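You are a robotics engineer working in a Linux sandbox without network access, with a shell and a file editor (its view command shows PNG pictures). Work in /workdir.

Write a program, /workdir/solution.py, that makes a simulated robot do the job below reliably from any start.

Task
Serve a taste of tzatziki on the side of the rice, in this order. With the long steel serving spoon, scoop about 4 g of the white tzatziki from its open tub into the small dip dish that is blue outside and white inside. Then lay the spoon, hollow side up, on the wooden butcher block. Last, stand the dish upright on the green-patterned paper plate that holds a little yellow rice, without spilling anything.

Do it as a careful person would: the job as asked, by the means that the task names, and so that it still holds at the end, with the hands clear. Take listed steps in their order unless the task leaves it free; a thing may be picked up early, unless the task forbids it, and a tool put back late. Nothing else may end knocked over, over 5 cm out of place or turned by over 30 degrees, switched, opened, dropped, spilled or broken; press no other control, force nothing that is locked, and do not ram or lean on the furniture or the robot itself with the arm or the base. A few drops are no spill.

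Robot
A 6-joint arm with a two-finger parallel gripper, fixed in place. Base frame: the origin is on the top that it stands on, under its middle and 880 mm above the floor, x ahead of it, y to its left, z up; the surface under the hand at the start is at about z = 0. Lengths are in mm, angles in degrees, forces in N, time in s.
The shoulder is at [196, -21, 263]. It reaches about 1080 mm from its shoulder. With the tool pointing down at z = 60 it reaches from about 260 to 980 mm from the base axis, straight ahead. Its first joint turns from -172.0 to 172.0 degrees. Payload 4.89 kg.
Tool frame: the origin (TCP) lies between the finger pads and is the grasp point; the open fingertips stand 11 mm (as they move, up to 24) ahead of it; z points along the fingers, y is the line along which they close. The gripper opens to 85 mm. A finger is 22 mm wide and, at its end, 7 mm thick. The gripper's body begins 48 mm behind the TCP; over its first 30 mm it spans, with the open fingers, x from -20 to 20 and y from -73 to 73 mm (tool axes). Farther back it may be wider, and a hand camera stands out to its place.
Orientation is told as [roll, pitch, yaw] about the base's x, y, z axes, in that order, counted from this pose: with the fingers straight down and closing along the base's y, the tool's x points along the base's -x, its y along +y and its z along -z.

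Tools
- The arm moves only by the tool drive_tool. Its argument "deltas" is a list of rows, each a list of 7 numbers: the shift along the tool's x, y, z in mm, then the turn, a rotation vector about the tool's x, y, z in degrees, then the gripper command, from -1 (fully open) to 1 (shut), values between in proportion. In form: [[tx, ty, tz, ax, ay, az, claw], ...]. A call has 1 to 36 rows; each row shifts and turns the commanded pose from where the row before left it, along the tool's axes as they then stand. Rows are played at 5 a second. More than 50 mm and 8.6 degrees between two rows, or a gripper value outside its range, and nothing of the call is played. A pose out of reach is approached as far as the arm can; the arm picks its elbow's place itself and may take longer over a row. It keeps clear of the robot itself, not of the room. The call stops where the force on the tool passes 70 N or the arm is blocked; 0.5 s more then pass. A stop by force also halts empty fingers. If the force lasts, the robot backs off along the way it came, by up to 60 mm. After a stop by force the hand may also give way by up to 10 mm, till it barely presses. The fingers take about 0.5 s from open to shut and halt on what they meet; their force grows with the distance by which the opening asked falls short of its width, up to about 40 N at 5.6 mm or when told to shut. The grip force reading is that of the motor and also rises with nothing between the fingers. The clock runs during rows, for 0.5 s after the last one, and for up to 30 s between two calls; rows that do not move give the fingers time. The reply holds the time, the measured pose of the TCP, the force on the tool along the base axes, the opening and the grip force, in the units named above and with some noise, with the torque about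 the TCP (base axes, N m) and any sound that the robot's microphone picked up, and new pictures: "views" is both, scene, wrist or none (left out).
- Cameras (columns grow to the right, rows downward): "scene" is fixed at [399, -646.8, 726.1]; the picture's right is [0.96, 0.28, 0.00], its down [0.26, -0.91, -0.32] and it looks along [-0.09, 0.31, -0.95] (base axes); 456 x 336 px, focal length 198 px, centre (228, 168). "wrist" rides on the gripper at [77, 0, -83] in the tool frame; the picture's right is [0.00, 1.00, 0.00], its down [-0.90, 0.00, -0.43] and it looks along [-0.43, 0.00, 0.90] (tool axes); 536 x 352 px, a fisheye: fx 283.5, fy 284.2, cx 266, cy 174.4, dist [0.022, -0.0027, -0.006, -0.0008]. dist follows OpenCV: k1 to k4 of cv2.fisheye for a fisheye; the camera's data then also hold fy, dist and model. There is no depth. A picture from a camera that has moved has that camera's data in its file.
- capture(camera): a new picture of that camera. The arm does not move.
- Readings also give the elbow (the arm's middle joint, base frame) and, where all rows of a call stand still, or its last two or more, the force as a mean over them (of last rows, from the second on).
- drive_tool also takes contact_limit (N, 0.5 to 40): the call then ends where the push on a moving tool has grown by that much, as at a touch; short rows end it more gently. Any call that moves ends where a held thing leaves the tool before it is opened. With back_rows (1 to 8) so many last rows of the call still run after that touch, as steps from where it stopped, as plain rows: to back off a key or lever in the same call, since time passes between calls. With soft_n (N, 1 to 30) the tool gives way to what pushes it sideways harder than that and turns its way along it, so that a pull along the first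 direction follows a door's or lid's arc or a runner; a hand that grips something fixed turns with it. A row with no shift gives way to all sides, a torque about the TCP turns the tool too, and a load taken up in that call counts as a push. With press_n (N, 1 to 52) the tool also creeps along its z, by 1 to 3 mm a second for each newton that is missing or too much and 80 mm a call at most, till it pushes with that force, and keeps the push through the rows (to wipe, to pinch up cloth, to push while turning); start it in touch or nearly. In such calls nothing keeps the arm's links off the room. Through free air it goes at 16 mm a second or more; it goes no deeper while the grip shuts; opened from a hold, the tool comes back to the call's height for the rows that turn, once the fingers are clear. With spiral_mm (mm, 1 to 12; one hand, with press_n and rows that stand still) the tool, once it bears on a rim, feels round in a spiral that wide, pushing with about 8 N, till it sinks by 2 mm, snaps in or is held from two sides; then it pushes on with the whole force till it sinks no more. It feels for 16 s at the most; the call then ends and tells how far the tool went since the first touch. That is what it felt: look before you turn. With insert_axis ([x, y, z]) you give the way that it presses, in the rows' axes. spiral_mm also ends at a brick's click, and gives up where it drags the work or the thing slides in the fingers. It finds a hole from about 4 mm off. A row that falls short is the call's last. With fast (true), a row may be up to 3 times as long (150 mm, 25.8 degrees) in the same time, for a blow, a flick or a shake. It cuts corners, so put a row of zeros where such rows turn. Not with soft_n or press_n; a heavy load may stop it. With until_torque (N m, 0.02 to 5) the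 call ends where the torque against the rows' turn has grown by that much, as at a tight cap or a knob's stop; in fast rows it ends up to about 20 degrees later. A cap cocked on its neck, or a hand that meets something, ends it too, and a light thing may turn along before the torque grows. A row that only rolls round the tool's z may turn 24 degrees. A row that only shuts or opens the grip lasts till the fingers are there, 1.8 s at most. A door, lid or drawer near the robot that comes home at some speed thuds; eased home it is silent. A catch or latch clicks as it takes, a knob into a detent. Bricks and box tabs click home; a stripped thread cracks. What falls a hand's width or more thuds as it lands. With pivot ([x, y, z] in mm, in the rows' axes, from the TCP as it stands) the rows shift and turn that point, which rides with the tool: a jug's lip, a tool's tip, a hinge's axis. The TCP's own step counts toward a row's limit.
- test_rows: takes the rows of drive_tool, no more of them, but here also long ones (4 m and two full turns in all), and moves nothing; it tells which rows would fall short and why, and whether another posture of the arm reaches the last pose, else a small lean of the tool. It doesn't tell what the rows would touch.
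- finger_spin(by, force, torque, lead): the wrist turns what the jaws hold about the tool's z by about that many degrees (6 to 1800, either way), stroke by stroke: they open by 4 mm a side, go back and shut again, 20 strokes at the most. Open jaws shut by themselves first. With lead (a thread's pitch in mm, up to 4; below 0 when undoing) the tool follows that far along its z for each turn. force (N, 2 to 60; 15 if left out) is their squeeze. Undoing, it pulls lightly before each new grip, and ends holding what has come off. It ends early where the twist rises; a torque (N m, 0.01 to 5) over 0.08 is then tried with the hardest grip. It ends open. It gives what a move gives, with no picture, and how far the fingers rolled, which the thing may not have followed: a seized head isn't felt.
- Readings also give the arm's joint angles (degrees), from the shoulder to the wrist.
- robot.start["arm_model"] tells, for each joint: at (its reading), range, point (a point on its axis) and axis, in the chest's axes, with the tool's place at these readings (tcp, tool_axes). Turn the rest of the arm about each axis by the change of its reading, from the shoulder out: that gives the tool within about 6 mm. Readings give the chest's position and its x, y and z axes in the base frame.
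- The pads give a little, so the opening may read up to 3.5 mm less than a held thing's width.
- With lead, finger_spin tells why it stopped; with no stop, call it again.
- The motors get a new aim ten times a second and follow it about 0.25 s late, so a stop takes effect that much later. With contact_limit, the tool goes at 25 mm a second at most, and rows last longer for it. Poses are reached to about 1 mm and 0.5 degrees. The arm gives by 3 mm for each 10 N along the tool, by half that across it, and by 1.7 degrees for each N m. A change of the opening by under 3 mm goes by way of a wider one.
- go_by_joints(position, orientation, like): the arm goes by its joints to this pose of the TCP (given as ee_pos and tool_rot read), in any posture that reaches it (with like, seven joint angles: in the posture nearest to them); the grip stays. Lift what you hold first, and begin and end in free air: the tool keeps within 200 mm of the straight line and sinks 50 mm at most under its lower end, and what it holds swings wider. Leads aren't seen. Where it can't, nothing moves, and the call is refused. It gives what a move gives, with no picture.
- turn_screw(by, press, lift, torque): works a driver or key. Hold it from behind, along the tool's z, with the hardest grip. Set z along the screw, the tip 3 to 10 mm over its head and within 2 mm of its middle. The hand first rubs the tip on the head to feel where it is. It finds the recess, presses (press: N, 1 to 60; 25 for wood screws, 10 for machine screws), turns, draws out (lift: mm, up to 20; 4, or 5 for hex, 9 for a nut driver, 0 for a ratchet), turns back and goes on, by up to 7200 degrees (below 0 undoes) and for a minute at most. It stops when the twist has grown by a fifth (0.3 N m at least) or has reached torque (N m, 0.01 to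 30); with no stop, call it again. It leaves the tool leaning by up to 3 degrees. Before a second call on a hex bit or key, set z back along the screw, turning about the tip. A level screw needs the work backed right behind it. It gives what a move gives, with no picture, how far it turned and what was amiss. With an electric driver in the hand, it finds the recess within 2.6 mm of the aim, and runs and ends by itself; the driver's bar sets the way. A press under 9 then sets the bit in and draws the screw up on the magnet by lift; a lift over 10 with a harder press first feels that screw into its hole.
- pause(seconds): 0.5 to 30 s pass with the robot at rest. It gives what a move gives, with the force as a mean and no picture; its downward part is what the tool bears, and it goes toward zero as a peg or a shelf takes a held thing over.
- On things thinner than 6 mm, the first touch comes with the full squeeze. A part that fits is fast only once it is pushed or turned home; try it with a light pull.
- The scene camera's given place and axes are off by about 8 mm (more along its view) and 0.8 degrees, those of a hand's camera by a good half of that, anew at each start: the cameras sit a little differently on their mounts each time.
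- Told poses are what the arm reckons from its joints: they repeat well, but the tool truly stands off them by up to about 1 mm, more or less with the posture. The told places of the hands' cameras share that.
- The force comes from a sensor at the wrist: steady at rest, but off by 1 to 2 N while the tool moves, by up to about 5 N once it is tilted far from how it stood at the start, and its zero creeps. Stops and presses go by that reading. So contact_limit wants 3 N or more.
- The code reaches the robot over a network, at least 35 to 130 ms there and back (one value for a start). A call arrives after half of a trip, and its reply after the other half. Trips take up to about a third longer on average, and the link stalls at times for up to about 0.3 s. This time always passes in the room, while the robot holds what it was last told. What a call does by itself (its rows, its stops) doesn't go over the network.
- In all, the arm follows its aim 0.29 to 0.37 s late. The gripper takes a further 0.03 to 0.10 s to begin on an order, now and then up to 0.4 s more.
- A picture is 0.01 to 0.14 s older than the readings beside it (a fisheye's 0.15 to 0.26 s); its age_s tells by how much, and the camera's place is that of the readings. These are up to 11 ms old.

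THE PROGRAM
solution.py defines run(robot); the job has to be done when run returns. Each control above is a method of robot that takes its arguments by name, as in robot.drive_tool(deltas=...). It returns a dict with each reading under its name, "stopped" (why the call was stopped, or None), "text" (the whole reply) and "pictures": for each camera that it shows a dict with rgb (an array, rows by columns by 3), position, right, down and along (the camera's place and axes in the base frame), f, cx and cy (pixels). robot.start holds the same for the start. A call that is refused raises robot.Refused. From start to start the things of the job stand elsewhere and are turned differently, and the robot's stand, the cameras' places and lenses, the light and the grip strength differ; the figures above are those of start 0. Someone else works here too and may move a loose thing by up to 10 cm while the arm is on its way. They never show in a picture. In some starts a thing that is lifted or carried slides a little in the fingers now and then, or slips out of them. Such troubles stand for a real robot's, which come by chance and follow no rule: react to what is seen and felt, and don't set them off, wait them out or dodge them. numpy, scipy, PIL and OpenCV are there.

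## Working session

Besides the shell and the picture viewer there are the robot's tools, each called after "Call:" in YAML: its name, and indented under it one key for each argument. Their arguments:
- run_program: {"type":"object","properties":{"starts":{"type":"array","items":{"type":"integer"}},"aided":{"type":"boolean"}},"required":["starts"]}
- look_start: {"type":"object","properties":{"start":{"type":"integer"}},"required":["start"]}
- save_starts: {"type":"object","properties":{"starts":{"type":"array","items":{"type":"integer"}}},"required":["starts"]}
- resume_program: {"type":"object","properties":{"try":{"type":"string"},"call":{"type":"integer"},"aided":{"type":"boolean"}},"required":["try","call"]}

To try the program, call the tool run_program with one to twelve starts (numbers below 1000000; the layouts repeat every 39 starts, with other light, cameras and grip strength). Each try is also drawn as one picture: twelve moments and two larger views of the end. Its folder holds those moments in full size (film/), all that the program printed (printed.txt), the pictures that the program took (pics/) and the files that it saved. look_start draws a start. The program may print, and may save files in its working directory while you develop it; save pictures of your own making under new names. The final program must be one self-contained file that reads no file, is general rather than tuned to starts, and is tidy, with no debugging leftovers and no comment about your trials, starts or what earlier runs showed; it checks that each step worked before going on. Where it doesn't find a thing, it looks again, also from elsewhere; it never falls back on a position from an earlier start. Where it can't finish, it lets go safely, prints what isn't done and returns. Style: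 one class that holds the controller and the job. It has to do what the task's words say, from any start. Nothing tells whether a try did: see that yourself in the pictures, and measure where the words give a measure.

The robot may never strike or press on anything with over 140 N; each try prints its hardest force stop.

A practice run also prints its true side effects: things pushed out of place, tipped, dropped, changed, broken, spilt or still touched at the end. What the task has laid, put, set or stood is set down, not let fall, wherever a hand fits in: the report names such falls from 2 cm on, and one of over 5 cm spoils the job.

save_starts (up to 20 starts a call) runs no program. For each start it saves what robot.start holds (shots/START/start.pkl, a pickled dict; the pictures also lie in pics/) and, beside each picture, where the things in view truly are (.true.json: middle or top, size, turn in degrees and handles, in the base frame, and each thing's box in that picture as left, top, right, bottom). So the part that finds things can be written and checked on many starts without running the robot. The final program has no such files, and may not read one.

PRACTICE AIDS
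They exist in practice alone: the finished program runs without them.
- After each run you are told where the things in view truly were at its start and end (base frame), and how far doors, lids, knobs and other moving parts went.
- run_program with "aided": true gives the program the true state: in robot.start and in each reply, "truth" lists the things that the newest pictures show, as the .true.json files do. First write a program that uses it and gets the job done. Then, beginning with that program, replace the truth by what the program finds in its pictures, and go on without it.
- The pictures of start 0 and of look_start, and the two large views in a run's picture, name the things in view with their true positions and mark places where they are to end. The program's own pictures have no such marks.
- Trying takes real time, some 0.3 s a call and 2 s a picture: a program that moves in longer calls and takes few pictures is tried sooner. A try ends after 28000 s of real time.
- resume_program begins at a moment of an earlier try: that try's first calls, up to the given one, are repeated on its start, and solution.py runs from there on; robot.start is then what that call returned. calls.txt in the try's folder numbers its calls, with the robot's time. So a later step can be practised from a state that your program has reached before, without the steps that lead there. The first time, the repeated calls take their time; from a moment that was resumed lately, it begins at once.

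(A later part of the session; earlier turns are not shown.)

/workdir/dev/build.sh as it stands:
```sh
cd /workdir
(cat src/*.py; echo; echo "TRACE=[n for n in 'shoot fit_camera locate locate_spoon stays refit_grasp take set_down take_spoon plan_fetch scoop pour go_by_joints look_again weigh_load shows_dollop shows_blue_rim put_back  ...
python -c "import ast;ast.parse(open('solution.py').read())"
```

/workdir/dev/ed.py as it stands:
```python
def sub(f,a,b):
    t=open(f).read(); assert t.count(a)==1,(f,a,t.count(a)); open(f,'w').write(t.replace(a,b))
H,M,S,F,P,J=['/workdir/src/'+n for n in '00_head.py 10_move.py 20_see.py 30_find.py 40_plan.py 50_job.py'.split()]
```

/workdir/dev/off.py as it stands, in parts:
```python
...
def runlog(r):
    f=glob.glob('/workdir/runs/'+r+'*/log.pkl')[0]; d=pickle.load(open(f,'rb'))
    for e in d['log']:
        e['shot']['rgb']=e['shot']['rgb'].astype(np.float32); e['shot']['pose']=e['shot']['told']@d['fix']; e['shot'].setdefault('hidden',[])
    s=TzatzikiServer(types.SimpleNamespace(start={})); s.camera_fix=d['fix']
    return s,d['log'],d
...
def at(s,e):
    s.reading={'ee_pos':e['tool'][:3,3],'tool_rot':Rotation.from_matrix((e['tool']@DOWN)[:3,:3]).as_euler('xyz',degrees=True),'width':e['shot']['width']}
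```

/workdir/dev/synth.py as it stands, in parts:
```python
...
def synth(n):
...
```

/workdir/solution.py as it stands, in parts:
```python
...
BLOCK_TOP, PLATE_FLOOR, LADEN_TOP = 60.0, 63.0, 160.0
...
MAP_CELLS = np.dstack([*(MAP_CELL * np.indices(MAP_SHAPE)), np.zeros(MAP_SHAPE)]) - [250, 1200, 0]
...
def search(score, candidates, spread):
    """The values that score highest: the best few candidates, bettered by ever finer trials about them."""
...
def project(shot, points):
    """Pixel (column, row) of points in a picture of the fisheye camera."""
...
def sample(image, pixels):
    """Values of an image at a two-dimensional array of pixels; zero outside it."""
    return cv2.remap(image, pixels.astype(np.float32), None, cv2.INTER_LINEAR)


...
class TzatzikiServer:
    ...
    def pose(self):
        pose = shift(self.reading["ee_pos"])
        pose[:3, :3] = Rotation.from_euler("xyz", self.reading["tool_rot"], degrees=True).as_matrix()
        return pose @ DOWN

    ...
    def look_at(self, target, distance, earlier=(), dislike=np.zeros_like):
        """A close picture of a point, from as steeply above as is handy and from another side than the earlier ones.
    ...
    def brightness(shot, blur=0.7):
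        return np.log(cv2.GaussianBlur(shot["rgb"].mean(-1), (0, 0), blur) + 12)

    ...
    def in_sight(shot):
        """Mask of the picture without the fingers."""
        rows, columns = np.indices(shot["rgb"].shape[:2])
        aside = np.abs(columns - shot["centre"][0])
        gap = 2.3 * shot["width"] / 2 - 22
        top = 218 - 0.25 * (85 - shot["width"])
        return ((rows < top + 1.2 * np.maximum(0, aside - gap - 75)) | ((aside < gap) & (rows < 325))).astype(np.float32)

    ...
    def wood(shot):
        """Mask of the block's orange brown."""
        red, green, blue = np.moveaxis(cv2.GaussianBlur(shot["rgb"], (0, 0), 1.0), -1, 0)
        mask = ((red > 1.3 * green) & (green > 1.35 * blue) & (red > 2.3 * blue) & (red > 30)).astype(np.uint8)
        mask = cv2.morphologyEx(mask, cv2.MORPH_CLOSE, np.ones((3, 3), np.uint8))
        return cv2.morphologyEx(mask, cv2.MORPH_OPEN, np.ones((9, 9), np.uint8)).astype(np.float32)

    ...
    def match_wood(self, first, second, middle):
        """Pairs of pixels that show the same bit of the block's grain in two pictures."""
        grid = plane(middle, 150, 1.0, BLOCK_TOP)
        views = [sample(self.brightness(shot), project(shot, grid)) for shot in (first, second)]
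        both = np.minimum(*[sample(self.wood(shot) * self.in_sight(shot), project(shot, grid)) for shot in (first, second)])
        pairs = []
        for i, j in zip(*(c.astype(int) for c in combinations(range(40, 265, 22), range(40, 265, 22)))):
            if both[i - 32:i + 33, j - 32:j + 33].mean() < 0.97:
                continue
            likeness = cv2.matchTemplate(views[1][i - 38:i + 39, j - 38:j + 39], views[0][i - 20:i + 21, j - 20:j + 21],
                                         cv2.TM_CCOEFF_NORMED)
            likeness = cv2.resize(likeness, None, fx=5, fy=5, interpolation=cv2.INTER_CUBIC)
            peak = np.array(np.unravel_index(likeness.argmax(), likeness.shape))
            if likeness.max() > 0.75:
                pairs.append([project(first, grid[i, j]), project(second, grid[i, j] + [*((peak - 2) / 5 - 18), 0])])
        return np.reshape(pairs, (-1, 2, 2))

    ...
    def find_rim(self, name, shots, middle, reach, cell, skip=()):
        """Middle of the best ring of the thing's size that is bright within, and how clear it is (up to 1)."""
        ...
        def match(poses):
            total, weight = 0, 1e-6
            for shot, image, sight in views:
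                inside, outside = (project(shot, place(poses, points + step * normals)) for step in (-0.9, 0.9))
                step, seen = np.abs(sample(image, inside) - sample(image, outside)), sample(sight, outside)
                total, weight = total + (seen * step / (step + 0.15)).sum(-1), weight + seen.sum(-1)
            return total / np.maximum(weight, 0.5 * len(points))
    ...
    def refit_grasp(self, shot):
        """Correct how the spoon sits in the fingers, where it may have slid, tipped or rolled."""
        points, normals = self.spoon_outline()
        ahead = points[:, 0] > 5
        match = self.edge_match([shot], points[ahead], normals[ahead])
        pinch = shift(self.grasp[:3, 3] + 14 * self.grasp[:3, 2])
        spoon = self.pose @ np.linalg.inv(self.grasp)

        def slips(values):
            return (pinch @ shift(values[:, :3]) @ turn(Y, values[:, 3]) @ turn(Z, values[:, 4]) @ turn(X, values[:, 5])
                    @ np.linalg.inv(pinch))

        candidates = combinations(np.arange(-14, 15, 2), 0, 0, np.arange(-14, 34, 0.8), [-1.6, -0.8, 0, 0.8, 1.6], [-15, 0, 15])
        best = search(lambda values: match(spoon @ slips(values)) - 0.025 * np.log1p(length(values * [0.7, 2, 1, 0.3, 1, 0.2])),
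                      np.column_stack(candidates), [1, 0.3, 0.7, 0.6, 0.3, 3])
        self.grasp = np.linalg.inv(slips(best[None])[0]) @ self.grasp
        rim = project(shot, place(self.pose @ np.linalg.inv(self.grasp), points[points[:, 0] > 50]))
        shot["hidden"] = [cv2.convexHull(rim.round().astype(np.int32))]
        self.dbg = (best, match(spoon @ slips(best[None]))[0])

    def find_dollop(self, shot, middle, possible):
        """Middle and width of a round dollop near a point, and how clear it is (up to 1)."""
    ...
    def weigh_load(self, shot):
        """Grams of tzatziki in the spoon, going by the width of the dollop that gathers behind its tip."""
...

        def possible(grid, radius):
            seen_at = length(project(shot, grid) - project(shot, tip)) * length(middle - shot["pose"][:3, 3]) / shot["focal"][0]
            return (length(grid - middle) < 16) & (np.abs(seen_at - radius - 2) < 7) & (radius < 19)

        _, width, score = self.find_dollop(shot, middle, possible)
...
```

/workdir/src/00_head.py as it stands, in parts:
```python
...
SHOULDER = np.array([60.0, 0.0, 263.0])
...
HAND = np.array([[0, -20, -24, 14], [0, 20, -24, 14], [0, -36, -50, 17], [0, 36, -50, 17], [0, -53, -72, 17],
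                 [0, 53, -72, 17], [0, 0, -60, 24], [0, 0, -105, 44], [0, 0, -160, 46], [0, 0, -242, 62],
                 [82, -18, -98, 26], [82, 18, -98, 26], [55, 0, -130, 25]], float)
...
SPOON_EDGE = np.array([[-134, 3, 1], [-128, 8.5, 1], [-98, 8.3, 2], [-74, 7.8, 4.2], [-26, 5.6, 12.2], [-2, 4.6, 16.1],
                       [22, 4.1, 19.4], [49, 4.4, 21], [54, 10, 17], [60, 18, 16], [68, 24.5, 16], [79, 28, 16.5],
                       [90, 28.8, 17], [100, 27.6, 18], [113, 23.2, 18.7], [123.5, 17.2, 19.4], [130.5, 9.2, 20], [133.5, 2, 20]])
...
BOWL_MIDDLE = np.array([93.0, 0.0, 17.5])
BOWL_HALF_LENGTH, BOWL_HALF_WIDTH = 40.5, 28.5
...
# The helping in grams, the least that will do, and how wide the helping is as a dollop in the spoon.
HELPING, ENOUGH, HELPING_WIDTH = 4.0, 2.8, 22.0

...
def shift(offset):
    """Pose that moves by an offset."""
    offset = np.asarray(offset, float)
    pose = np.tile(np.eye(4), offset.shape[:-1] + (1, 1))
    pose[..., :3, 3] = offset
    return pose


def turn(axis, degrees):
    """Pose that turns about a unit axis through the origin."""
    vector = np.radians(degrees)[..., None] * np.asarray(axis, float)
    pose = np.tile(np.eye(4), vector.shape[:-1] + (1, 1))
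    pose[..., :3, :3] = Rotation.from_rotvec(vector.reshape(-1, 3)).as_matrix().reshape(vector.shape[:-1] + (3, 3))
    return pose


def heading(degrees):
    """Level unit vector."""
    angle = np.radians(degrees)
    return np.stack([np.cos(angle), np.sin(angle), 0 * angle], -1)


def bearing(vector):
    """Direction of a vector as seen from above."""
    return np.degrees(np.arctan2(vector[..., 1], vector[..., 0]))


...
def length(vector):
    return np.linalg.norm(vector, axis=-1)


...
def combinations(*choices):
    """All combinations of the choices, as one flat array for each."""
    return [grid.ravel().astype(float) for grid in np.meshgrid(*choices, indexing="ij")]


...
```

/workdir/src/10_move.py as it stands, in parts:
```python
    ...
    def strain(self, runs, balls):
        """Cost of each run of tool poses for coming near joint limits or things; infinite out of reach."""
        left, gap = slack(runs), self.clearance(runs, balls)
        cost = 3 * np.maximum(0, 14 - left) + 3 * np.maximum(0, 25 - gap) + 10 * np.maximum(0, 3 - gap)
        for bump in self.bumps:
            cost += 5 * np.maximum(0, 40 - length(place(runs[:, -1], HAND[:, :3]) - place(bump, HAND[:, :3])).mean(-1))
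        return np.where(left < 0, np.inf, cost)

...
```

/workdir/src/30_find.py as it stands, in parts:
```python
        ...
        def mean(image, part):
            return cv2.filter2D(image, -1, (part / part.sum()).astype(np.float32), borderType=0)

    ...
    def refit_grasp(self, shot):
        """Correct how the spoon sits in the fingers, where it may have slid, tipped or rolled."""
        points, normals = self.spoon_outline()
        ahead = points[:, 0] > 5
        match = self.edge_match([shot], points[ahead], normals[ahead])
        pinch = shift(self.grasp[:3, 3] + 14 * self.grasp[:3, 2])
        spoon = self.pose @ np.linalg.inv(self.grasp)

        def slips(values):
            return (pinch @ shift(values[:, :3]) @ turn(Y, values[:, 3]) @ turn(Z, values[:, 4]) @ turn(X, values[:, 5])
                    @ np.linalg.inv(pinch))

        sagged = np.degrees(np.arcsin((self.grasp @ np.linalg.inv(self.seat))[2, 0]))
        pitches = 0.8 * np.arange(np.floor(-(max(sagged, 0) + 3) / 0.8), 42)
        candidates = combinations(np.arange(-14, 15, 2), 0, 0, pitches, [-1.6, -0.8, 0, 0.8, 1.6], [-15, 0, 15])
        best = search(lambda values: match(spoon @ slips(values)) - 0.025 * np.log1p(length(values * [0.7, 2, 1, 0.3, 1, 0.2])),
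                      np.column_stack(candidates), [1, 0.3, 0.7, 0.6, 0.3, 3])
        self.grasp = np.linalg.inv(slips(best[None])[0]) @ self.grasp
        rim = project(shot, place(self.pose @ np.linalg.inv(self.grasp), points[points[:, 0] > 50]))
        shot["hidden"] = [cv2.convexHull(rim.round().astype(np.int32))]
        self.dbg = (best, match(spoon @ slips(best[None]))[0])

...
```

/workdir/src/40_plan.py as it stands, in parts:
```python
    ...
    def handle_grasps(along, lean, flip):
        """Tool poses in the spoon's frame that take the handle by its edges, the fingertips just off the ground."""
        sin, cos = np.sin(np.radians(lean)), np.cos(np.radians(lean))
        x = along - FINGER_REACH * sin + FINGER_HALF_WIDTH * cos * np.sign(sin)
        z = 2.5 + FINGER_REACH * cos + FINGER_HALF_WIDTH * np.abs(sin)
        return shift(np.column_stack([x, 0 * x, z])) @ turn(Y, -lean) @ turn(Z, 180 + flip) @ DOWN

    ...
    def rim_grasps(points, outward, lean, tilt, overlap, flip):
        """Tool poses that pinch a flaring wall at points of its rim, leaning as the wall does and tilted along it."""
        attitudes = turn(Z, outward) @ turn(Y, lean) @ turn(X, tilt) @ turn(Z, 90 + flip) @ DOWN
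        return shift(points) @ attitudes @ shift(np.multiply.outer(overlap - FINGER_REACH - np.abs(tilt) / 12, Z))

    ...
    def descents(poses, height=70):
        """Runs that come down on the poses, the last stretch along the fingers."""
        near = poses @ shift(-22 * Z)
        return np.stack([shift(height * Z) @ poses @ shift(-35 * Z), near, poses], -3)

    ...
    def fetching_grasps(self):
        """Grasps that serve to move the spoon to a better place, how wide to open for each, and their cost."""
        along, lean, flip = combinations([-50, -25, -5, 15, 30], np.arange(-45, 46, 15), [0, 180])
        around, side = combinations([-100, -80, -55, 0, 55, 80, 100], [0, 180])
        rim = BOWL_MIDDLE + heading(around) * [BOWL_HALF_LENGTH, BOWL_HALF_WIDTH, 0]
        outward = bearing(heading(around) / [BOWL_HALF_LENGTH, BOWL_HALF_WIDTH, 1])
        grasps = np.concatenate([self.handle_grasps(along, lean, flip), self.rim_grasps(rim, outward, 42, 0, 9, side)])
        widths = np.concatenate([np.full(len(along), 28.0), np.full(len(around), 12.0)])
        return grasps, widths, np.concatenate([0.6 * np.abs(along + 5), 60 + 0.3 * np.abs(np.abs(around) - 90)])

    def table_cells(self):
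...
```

```bash
cd /workdir; cat > /tmp/c.py <<'E'
exec(open('dev/synth.py').read())
S=TzatzikiServer
def rims(around,lean,tilt):
    around,lean,tilt,side=combinations(around,lean,tilt,[0,180])
    rim = BOWL_MIDDLE + heading(around) * [BOWL_HALF_LENGTH, BOWL_HALF_WIDTH, 0]
    outward = bearing(heading(around) / [BOWL_HALF_LENGTH, BOWL_HALF_WIDTH, 1])
    return S.rim_grasps(rim,outward,lean,tilt,9,side)
def rolled(along,lean,roll):
    along,lean,roll,flip=combinations(along,lean,roll,[0,180])
    g=S.handle_grasps(along,lean,flip); z=np.interp(along,SPOON_EDGE[:,0],SPOON_EDGE[:,2])
    return shift(z[:,None]*Z)@turn(X,roll)@shift(-z[:,None]*Z+5*Z)@g
A=[-100, -80, -55, 0, 55, 80, 100]; B=[-135,-120,-100, -80, -55,-25, 0,25, 55, 80, 100,120,135]
fam={'more':rims(B,42,0),'l52':rims(B,52,0),'tilt20':rims(B,42,[-20,20]),'both':rims(B,52,[-20,0,20]),'h60':S.handle_grasps(*combinations([-50,-25,-5,15,30],[-60,-52,52,60],[0,180])),
 'tail':S.handle_grasps(*combinations([-80],[-60,-45,-30,0,30,45,60],[0,180])),'roll20':rolled([-25,-5,15,30],[-45,-30,0,30,45],[-20,20]),'roll30':rolled([-5,15,30],[-45,-30,0,30,45],[-30,30])}
print(list(fam))
for n in (4,5,6,7,8,19,34,37):
    s,by=synth(n); sp0=s.spoon; r=np.random.default_rng(n)
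    grasps,w,cost=s.fetching_grasps(); bad=[]
    for k in range(150):
        sp=shift(heading(r.uniform(0,360))*r.uniform(50,100))@sp0@turn(Z,r.uniform(-15,15))
        c=s.strain(s.descents(sp@grasps),HAND[2:]).min()
        bad.append([c>80]+[min(c,s.strain(s.descents(sp@g),HAND[2:]).min())>80 for g in fam.values()])
    print(n,sp0[:2,3],round(bearing(sp0[:3,0])),round(length(sp0[:2,3]-SHOULDER[:2])),np.mean(bad,0))
E
time python /tmp/c.py; for f in runs/0[23]*/trace.txt; do grep "locate_spoon ()" $f | head -2 | sed 's/.*(<//; s/|/ /; s/>.*//' | tr '\n' ' ' | awk -v f=$f 'NF==8{d=sqrt(($1-$5)^2+($2-$6)^2); if(d>15&&d<110) print f,$0,d,sqrt(($1-60)^2+$2^2),sqrt(($5-60)^2+$6^2)}'; done
```

```text
['more', 'l52', 'tilt20', 'both', 'h60', 'tail', 'roll20', 'roll30']
4 [934. 538.] -51 1026 [0.28 0.27 0.19 0.26 0.19 0.28 0.28 0.28 0.28]
5 [ 456. -867.] -172 953 [0. 0. 0. 0. 0. 0. 0. 0. 0.]
6 [1041. -244.] -41 1011 [0.16 0.16 0.16 0.16 0.16 0.16 0.05 0.12 0.12]
7 [979. 450.] 62 1023 [0.23 0.23 0.22 0.22 0.22 0.19 0.15 0.17 0.19]
8 [ 897. -474.] -73 962 [0.03 0.03 0.01 0.02 0.01 0.03 0.01 0.   0.  ]
19 [ 493. -954.] -170 1048 [0.18 0.18 0.11 0.15 0.1  0.18 0.18 0.18 0.18]
34 [977. 532.] -179 1060 [0. 0. 0. 0. 0. 0. 0. 0. 0.]
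37 [ 913. -656.] -155 1076 [0.18 0.18 0.15 0.17 0.15 0.18 0.18 0.18 0.18]
runs/028_start39/trace.txt 445 -831 0 167 439 -750 0 -30  81.2219 915.853 840.322
runs/031_start2/trace.txt 582 219 0 82 631 202 0 76  51.8652 566.079 605.677
runs/031_start80/trace.txt 583 220 0 83 546 258 0 89  53.0377 567.388 550.236
runs/032_start2/trace.txt 582 222 0 82 641 216 0 70  59.3043 567.246 619.852
runs/032_start39/trace.txt 444 -831 0 166 439 -749 0 -30  82.1523 915.433 839.43
runs/033_start78/trace.txt 444 -831 0 167 439 -750 0 -29  81.1542 915.433 840.322
runs/033_start82/trace.txt 934 537 0 -51 863 513 0 -32  74.9466 1025.79 952.879
runs/034_start236/trace.txt 583 221 0 82 633 238 1 76  52.811 567.776 620.462
runs/035_start117/trace.txt 445 -832 0 167 418 -740 2 -69  95.8801 916.76 822.049
runs/035_start121/trace.txt 937 535 0 -51 921 482 2 -59  55.3624 1027.3 986.735
runs/035_start132/trace.txt 328 -794 0 118 374 -839 0 117  64.3506 838.01 895.833
runs/035_start151/trace.txt 976 530 0 -180 1025 555 1 179  55.0091 1058.28 1113.22
real	0m10.657s
user	0m10.520s
sys	0m0.328s
```

```bash
cd /workdir; sed -i 's/r.uniform(50,100))@sp0@turn(Z,r.uniform(-15,15))/r.uniform(50,68))@sp0@turn(Z,r.uniform(-12,12))/' /tmp/c.py; python /tmp/c.py
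```

```text
['more', 'l52', 'tilt20', 'both', 'h60', 'tail', 'roll20', 'roll30']
4 [934. 538.] -51 1026 [0.19 0.17 0.09 0.15 0.09 0.19 0.19 0.19 0.19]
5 [ 456. -867.] -172 953 [0. 0. 0. 0. 0. 0. 0. 0. 0.]
6 [1041. -244.] -41 1011 [0.05 0.05 0.05 0.05 0.05 0.05 0.   0.02 0.03]
7 [979. 450.] 62 1023 [0.17 0.17 0.17 0.17 0.17 0.15 0.03 0.09 0.12]
8 [ 897. -474.] -73 962 [0. 0. 0. 0. 0. 0. 0. 0. 0.]
19 [ 493. -954.] -170 1048 [0.07 0.07 0.01 0.05 0.01 0.07 0.07 0.07 0.07]
34 [977. 532.] -179 1060 [0. 0. 0. 0. 0. 0. 0. 0. 0.]
37 [ 913. -656.] -155 1076 [0.14 0.14 0.08 0.11 0.07 0.14 0.14 0.14 0.14]
```

```bash
cd /workdir; python - <<'E'
exec(open('dev/ed.py').read())
sub(P,"        around, side = combinations([-100, -80, -55, 0, 55, 80, 100], [0, 180])\n","        around, flare, side = combinations([-120, -100, -80, -55, -25, 0, 25, 55, 80, 100, 120], [42, 52], [0, 180])\n")
sub(P,"self.rim_grasps(rim, outward, 42, 0, 9, side)","self.rim_grasps(rim, outward, flare, 0, 9, side)")
sub(P,"        return grasps, widths, np.concatenate([0.6 * np.abs(along + 5), 60 + 0.3 * np.abs(np.abs(around) - 90)])\n","        rim_cost = 60 + 0.3 * np.abs(np.abs(around) - 90) + 6 * (flare - 42)\n        return grasps, widths, np.concatenate([0.6 * np.abs(along + 5), rim_cost])\n")
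sub(H,"4.0, 2.8, 22.0","4.0, 2.7, 22.5")
E
awk 'length>120{print FILENAME":"FNR": "$0}' src/*.py
```

```text
src/00_head.py:33:                        [90, 28.8, 17], [100, 27.6, 18], [113, 23.2, 18.7], [123.5, 17.2, 19.4], [130.5, 9.2, 20], [133.5, 2, 20]])
src/00_head.py:37: SPOON = np.array([[-128, 0, 2, 8], [-95, 0, 4, 8], [-60, 0, 8, 8], [25, 0, 21, 6], [75, 0, 16, 16], [112, 0, 16, 16]], float)
src/20_see.py:14:         return ((rows < top + 1.2 * np.maximum(0, aside - gap - 75)) | ((aside < gap) & (rows < 325))).astype(np.float32)
src/20_see.py:53:         outline = cv2.boxPoints(cv2.minAreaRect(np.argwhere((areas[labels] > 60 ** 2) & near)[:, ::-1].astype(np.float32)))
src/20_see.py:95:         both = np.minimum(*[sample(self.wood(shot) * self.in_sight(shot), project(shot, grid)) for shot in (first, second)])
src/20_see.py:110:         matches = [(a, b, self.match_wood(a, b, middle)) for k, a in enumerate(shots) for b in shots[k + 1:] + self.shots]
src/30_find.py:45:             fit = optimize.least_squares(lambda c: weights * (length(points - c) - radius), middle[:2], loss="cauchy", f_scale=0.7)
src/30_find.py:110:         behind, points, ahead = (np.column_stack([np.interp(steps + d, way, axis) for axis in SPOON_EDGE.T]) for d in (-2, 0, 2))
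src/30_find.py:160:         best = search(lambda values: match(spoon @ slips(values)) - 0.025 * np.log1p(length(values * [0.7, 2, 1, 0.3, 1, 0.2])),
src/30_find.py:180:             score = -sum(cv2.filter2D(slopes[..., k], -1, (ring * outward[..., k] / ring.sum()).astype(np.float32)) for k in (0, 1))
src/30_find.py:192:             seen_at = length(project(shot, grid) - project(shot, tip)) * length(middle - shot["pose"][:3, 3]) / shot["focal"][0]
src/30_find.py:202:         found = self.find_dollop(shot, middle, lambda grid, radius: (length(grid - middle) < 34 - radius) & (radius < 18))
src/40_plan.py:39:                  shift(40 * Z) @ turn(axes, 40), shift(back + 28 * Z) @ turn(axes, 60), shift(back + 22 * Z) @ turn(axes, 78)]
src/40_plan.py:73:         """Grasps that keep the spoon's tip in the camera's view, and what it costs to scoop, pour and lay it down with each."""
src/40_plan.py:76:         cost = [sum(choices(grasp)[-1].min(initial=np.inf) for choices in (self.scoop_choices, self.pour_choices, self.lay_choices))
src/40_plan.py:86:         grasps = np.concatenate([self.handle_grasps(along, lean, flip), self.rim_grasps(rim, outward, flare, 0, 9, side)])
src/40_plan.py:125:         """Pinches of the dish's rim, also askew for tight or far spots, and what it costs to stand it on the plate with each."""
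src/50_job.py:46:                 guess = self.find_rim(name, wide, MAP_CELLS[self.block].mean(0) + on_block * BLOCK_TOP * Z, 800, 3.0, skip)[0]
src/50_job.py:74:                 shots = shots[-1:] + [self.look_at(pose[:3, 3] + 12 * Z, 300, shots[-1:], lambda yaws: 15 * heading(yaws - along)[:, 0] ** 2)]
src/50_job.py:132:                 raise RuntimeError(f"the way to the {name} is blocked" if blocked else f"the {name} is not where it was seen")
src/50_job.py:224:                 self.tip_height = np.clip(self.tip_height + np.clip(excess * (0.6 if excess > 0 else 2.2), -4, 3), 15, 45)
```

```bash
cd /workdir; python - <<'E'
exec(open('dev/ed.py').read())
sub(H,"""[113, 23.2, 18.7], [123.5, 17.2, 19.4], [130.5, 9.2, 20], [133.5, 2, 20]])""","""[113, 23.2, 18.7], [123.5, 17.2, 19.4], [130.5, 9.2, 20],
                       [133.5, 2, 20]])""")
sub(H,"""[25, 0, 21, 6], [75, 0, 16, 16], [112, 0, 16, 16]], float)""","""[25, 0, 21, 6],
                  [75, 0, 16, 16], [112, 0, 16, 16]], float)""")
sub(S,"""        return ((rows < top + 1.2 * np.maximum(0, aside - gap - 75)) | ((aside < gap) & (rows < 325))).astype(np.float32)""","""        above, between = rows < top + 1.2 * np.maximum(0, aside - gap - 75), (aside < gap) & (rows < 325)
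        return (above | between).astype(np.float32)""")
sub(S,"""        outline = cv2.boxPoints(cv2.minAreaRect(np.argwhere((areas[labels] > 60 ** 2) & near)[:, ::-1].astype(np.float32)))""","""        patches = np.argwhere((areas[labels] > 60 ** 2) & near)[:, ::-1].astype(np.float32)
        outline = cv2.boxPoints(cv2.minAreaRect(patches))""")
sub(S,"""        views = [sample(self.brightness(shot), project(shot, grid)) for shot in (first, second)]
        both = np.minimum(*[sample(self.wood(shot) * self.in_sight(shot), project(shot, grid)) for shot in (first, second)])""","""        shots = first, second
        views = [sample(self.brightness(shot), project(shot, grid)) for shot in shots]
        both = np.minimum(*[sample(self.wood(shot) * self.in_sight(shot), project(shot, grid)) for shot in shots])""")
sub(S,"""        matches = [(a, b, self.match_wood(a, b, middle)) for k, a in enumerate(shots) for b in shots[k + 1:] + self.shots]""","""        matches = [(a, b, self.match_wood(a, b, middle))
                   for k, a in enumerate(shots) for b in shots[k + 1:] + self.shots]""")
sub(F,"""(length(points - c) - radius), middle[:2], loss="cauchy", f_scale=0.7)""","""(length(points - c) - radius), middle[:2],
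                                         loss="cauchy", f_scale=0.7)""")
sub(F,"""for axis in SPOON_EDGE.T]) for d in (-2, 0, 2))""","""for axis in SPOON_EDGE.T])
                                 for d in (-2, 0, 2))""")
t=open(F).read()
a=t.index("        sagged = np.degrees"); b=t.index("        self.grasp = np.linalg.inv(slips(")
t=t[:a]+'''        def score(values):
            return match(spoon @ slips(values)) - 0.025 * np.log1p(length(values * [0.7, 2, 1, 0.3, 1, 0.2]))

        sagged = np.degrees(np.arcsin((self.grasp @ np.linalg.inv(self.seat))[2, 0]))
        pitches = 0.8 * np.arange(np.floor(-(max(sagged, 0) + 3) / 0.8), 42)
        candidates = combinations(np.arange(-14, 15, 2), 0, 0, pitches, [-1.6, -0.8, 0, 0.8, 1.6], [-15, 0, 15])
        best = search(score, np.column_stack(candidates), [1, 0.3, 0.7, 0.6, 0.3, 3])
'''+t[b:]
open(F,'w').write(t)
sub(F,"""            score = -sum(cv2.filter2D(slopes[..., k], -1, (ring * outward[..., k] / ring.sum()).astype(np.float32)) for k in (0, 1))""","""            kernels = (ring[..., None] * outward / ring.sum()).astype(np.float32)
            score = -sum(cv2.filter2D(slopes[..., k], -1, kernels[..., k]) for k in (0, 1))""")
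sub(F,"""
        def possible(grid, radius):
            seen_at = length(project(shot, grid) - project(shot, tip)) * length(middle - shot["pose"][:3, 3]) / shot["focal"][0]
""","""        pixel = length(middle - shot["pose"][:3, 3]) / shot["focal"][0]

        def possible(grid, radius):
            seen_at = length(project(shot, grid) - project(shot, tip)) * pixel
""")
sub(F,"""        found = self.find_dollop(shot, middle, lambda grid, radius: (length(grid - middle) < 34 - radius) & (radius < 18))""","""        found = self.find_dollop(shot, middle, lambda grid, size: (length(grid - middle) < 34 - size) & (size < 18))""")
sub(P,"""shift(back + 28 * Z) @ turn(axes, 60), shift(back + 22 * Z) @ turn(axes, 78)]""","""shift(back + 28 * Z) @ turn(axes, 60),
                 shift(back + 22 * Z) @ turn(axes, 78)]""")
sub(P,"Grasps that keep the spoon's tip in the camera's view, and what it costs to scoop, pour and lay it down with each.","Grasps that keep the spoon's tip in view, and what it costs to scoop, pour and lay it down with each.")
sub(P,"""        cost = [sum(choices(grasp)[-1].min(initial=np.inf) for choices in (self.scoop_choices, self.pour_choices, self.lay_choices))
                for grasp in grasps]""","""        uses = self.scoop_choices, self.pour_choices, self.lay_choices
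        cost = [sum(choices(grasp)[-1].min(initial=np.inf) for choices in uses) for grasp in grasps]""")
sub(P,"""        grasps = np.concatenate([self.handle_grasps(along, lean, flip), self.rim_grasps(rim, outward, flare, 0, 9, side)])""","""        pinches = self.rim_grasps(rim, outward, flare, 0, 9, side)
        grasps = np.concatenate([self.handle_grasps(along, lean, flip), pinches])""")
sub(P,"Pinches of the dish's rim, also askew for tight or far spots, and what it costs to stand it on the plate with each.","Pinches of the dish's rim, also askew for tight spots, and what it costs to stand it down with each.")
sub(J,"""                guess = self.find_rim(name, wide, MAP_CELLS[self.block].mean(0) + on_block * BLOCK_TOP * Z, 800, 3.0, skip)[0]""","""                around = MAP_CELLS[self.block].mean(0) + on_block * BLOCK_TOP * Z
                guess = self.find_rim(name, wide, around, 800, 3.0, skip)[0]""")
sub(J,"""                shots = shots[-1:] + [self.look_at(pose[:3, 3] + 12 * Z, 300, shots[-1:], lambda yaws: 15 * heading(yaws - along)[:, 0] ** 2)]
""","""                shots = shots[-1:]
                shots.append(self.look_at(pose[:3, 3] + 12 * Z, 300, shots,
                                          lambda yaws: 15 * heading(yaws - along)[:, 0] ** 2))
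""")
sub(J,"""                raise RuntimeError(f"the way to the {name} is blocked" if blocked else f"the {name} is not where it was seen")""","""                raise RuntimeError(f"the {name} is " + ("hemmed in" if blocked else "not where it was seen"))""")
sub(J,"""                self.tip_height = np.clip(self.tip_height + np.clip(excess * (0.6 if excess > 0 else 2.2), -4, 3), 15, 45)""","""                change = np.clip(excess * (0.6 if excess > 0 else 2.2), -4, 3)
                self.tip_height = np.clip(self.tip_height + change, 15, 45)""")
E
awk 'length>120{print FILENAME":"FNR": "$0}' src/*.py
cat > dev/final.sh <<'E'
cd /workdir
cat src/*.py | grep -v "self.dbg" > solution.py
python -c "import ast;ast.parse(open('solution.py').read())"
E
sed -n '/def scoop(/,/def dose/p' src/50_job.py; python - <<'E'
exec(open('dev/off.py').read())
# regression: refit + weigh on logged pictures
for r in ('035_start151','035_start117','033_start79'):
    s,L,d=runlog(r)
    for e in L:
        if e['held']=='spoon' and e['tag'] in('scoop','pour'):
            at(s,e); s.grasp,s.seat,s.held=e['grasp'],e['seat'],'spoon'
            s.refit_grasp(e['shot']); b=s.dbg; w=s.weigh_load(e['shot']); print(r,e['t'],np.round(b[0],1),round(b[1],2),round(w,1),np.round(s.dbg,2))
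E
```

```text
    def scoop(self, wanted):
        """Dip the spoon, deeper or less deep each time, until it holds about that many grams or has slid too far."""
        self.map_room("tub")
        headings, runs, cost = self.scoop_choices(self.grasp)
        best = self.approach(runs, cost)
        self.follow(runs[best, -1], 60)
        self.watch("tub")
        for _ in range(9):
            run = self.scoop_runs(self.where["tub"], headings[best], self.tip_height)
            self.follow(run[1] @ self.grasp, 60)
            self.refit_grasp(self.shoot())
            grasp = self.grasp
            if not self.spoon_sits_well() or slack(run[1:] @ grasp) < -1:
                self.follow(run[-1] @ grasp, 50)
                return
            self.dips += 1
            self.follow(run[1:3] @ grasp, 40)
            self.follow(run[3:] @ grasp, 50)
            self.wait(2)
            load = self.weigh_load(self.watch("tub"))
            excess = load - wanted
            if load and abs(excess) < min(0.65 + 0.1 * self.dips, 1.2):
                self.load = load
                return
            if excess < 0 or self.strayed(grasp) < 5:
                change = np.clip(excess * (0.6 if excess > 0 else 2.2), -4, 3)
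                self.tip_height = np.clip(self.tip_height + change, 15, 45)
        self.tip_height = DIP_HEIGHT - 4
        raise RuntimeError("the spoon did not take up the right amount")

    def pour(self):
        """Carry the spoon to the dish and tip it until it is empty."""
        self.map_room()
        (headings, sides), runs, cost = self.pour_choices(self.grasp)
        best = self.approach(runs, cost)
        run = self.pour_runs(self.where["dish"], headings[best], sides[best])
        self.watch("dish")
        self.follow(run[1] @ self.grasp, 50, 25)
        if not self.weigh_load(self.watch("dish")):
            self.load = 0.0
            self.rise(50)
            return
        load = self.load
        self.served, self.load, self.pours = self.served + load, 0.0, self.pours + 1
        for _ in range(2):
            self.follow(run[2:] @ self.grasp, 45, 25)
            self.wait(3)
            self.follow(run[3::-1] @ self.grasp, 70, 35)
            if not 1 < self.weigh_load(self.watch("dish")) < load + 1:
                break
        self.dbg = (headings[best], sides[best])

    def dose(self):
035_start151 257.4 [ 1.1  0.2  0.2  0.5 -0.3  0.9] 0.69 0.0 [28.    0.31]
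035_start151 259.6 [ 0.4 -0.   0.1  0.8 -0.  -3.3] 0.62 0.0 [21.   0.4]
035_start151 267.1 [-0.2 -0.1 -0.2  0.3  0.1  2.7] 0.63 0.0 [20.    0.48]
035_start151 270.3 [ 1.4 -0.2 -0.1  0.5  0.1  0.1] 0.58 0.0 [21.5   0.42]
035_start151 277.7 [-0.6  0.  -0.1  0.6  0.3 -1.4] 0.64 0.0 [14.5   0.41]
035_start151 281.0 [ 0.5  0.1  0.1  0.3 -0.1  1.4] 0.61 0.0 [37.5   0.36]
035_start151 288.7 [-0.6  0.  -0.  -0.  -0.2  0.7] 0.61 0.0 [22.5   0.51]
035_start151 291.9 [ 0.3 -0.1 -0.2 -0.  -0.3  2.8] 0.58 0.0 [15.    0.45]
035_start151 299.8 [-1.   0.1  0.5  0.8  0.2  0.3] 0.54 13.2 [35.    0.65]
035_start151 303.2 [-0.5 -0.1 -0.5  1.2  0.   2.6] 0.52 0.0 [30.    0.58]
035_start117 352.9 [-0.4 -0.8 -0.2  0.2 -0.5  7.5] 0.74 0.0 [37.5   0.26]
035_start117 355.4 [ 0.  -0.1  0.1  0.7  0.2 -5.7] 0.68 0.0 [22.    0.53]
035_start117 363.2 [-0.1 -0.  -0.1  1.   0.2  0.2] 0.67 0.0 [23.5   0.51]
035_start117 366.7 [-0.6 -0.2  0.1  0.1 -0.2  3.4] 0.68 0.0 [21.    0.49]
035_start117 374.6 [ 0.4  0.1  0.3  4.7  0.  -4.1] 0.54 11.7 [33.5   0.77]
035_start117 378.1 [ 0.5 -0.3 -0.   0.2  0.   2.5] 0.6 9.9 [31.5   0.72]
035_start117 385.8 [ 0.   0.1  0.1  0.7  0.3 -3.5] 0.56 8.3 [29.5  0.8]
035_start117 389.2 [ 0.1  0.1 -0.1  0.1  0.1 -0.3] 0.59 6.9 [27.5   0.79]
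035_start117 396.9 [ 0.3 -0.1 -0.   0.4  0.1 -0.6] 0.56 6.5 [27.    0.76]
035_start117 400.3 [ 0.1  0.  -0.   0.  -0.1  0.5] 0.59 5.9 [26.    0.82]
035_start117 408.0 [ 0.   0.  -0.1  0.6 -0.1 -0.2] 0.59 4.0 [22.5   0.77]
035_start117 412.7 [ 0.3 -0.1 -0.1 -0.1  0.1  0.1] 0.68 4.2 [23.    0.77]
035_start117 415.1 [-0.3  0.1 -0.1  0.2 -0.1 -0.1] 0.57 4.2 [23.    0.77]
035_start117 428.0 [-0.2  0.2 -1.   6.9 -0.3  0.6] 0.63 0.0 [34.    0.54]
033_start79 211.4 [-0.7  0.3 -1.1  4.  -0.1  0.4] 0.67 0.0 [19.    0.51]
033_start79 220.3 [ 0.1  0.1 -0.   0.1 -0.2  0.7] 0.65 4.2 [23.   0.8]
033_start79 226.0 [-0.2 -0.  -0.2 -0.   0.2 -0.7] 0.61 4.0 [22.5   0.73]
033_start79 228.0 [0.1 0.1 0.1 0.4 0.1 1. ] 0.59 4.0 [22.5   0.78]
033_start79 240.0 [-0.1  0.1 -0.2  0.1 -0.1 -0.6] 0.59 0.0 [25.    0.45]
```

```bash
cd /workdir; sh dev/build.sh; python -m pyflakes solution.py 2>&1 | head
```

```text
python3.13: No module named pyflakes
```

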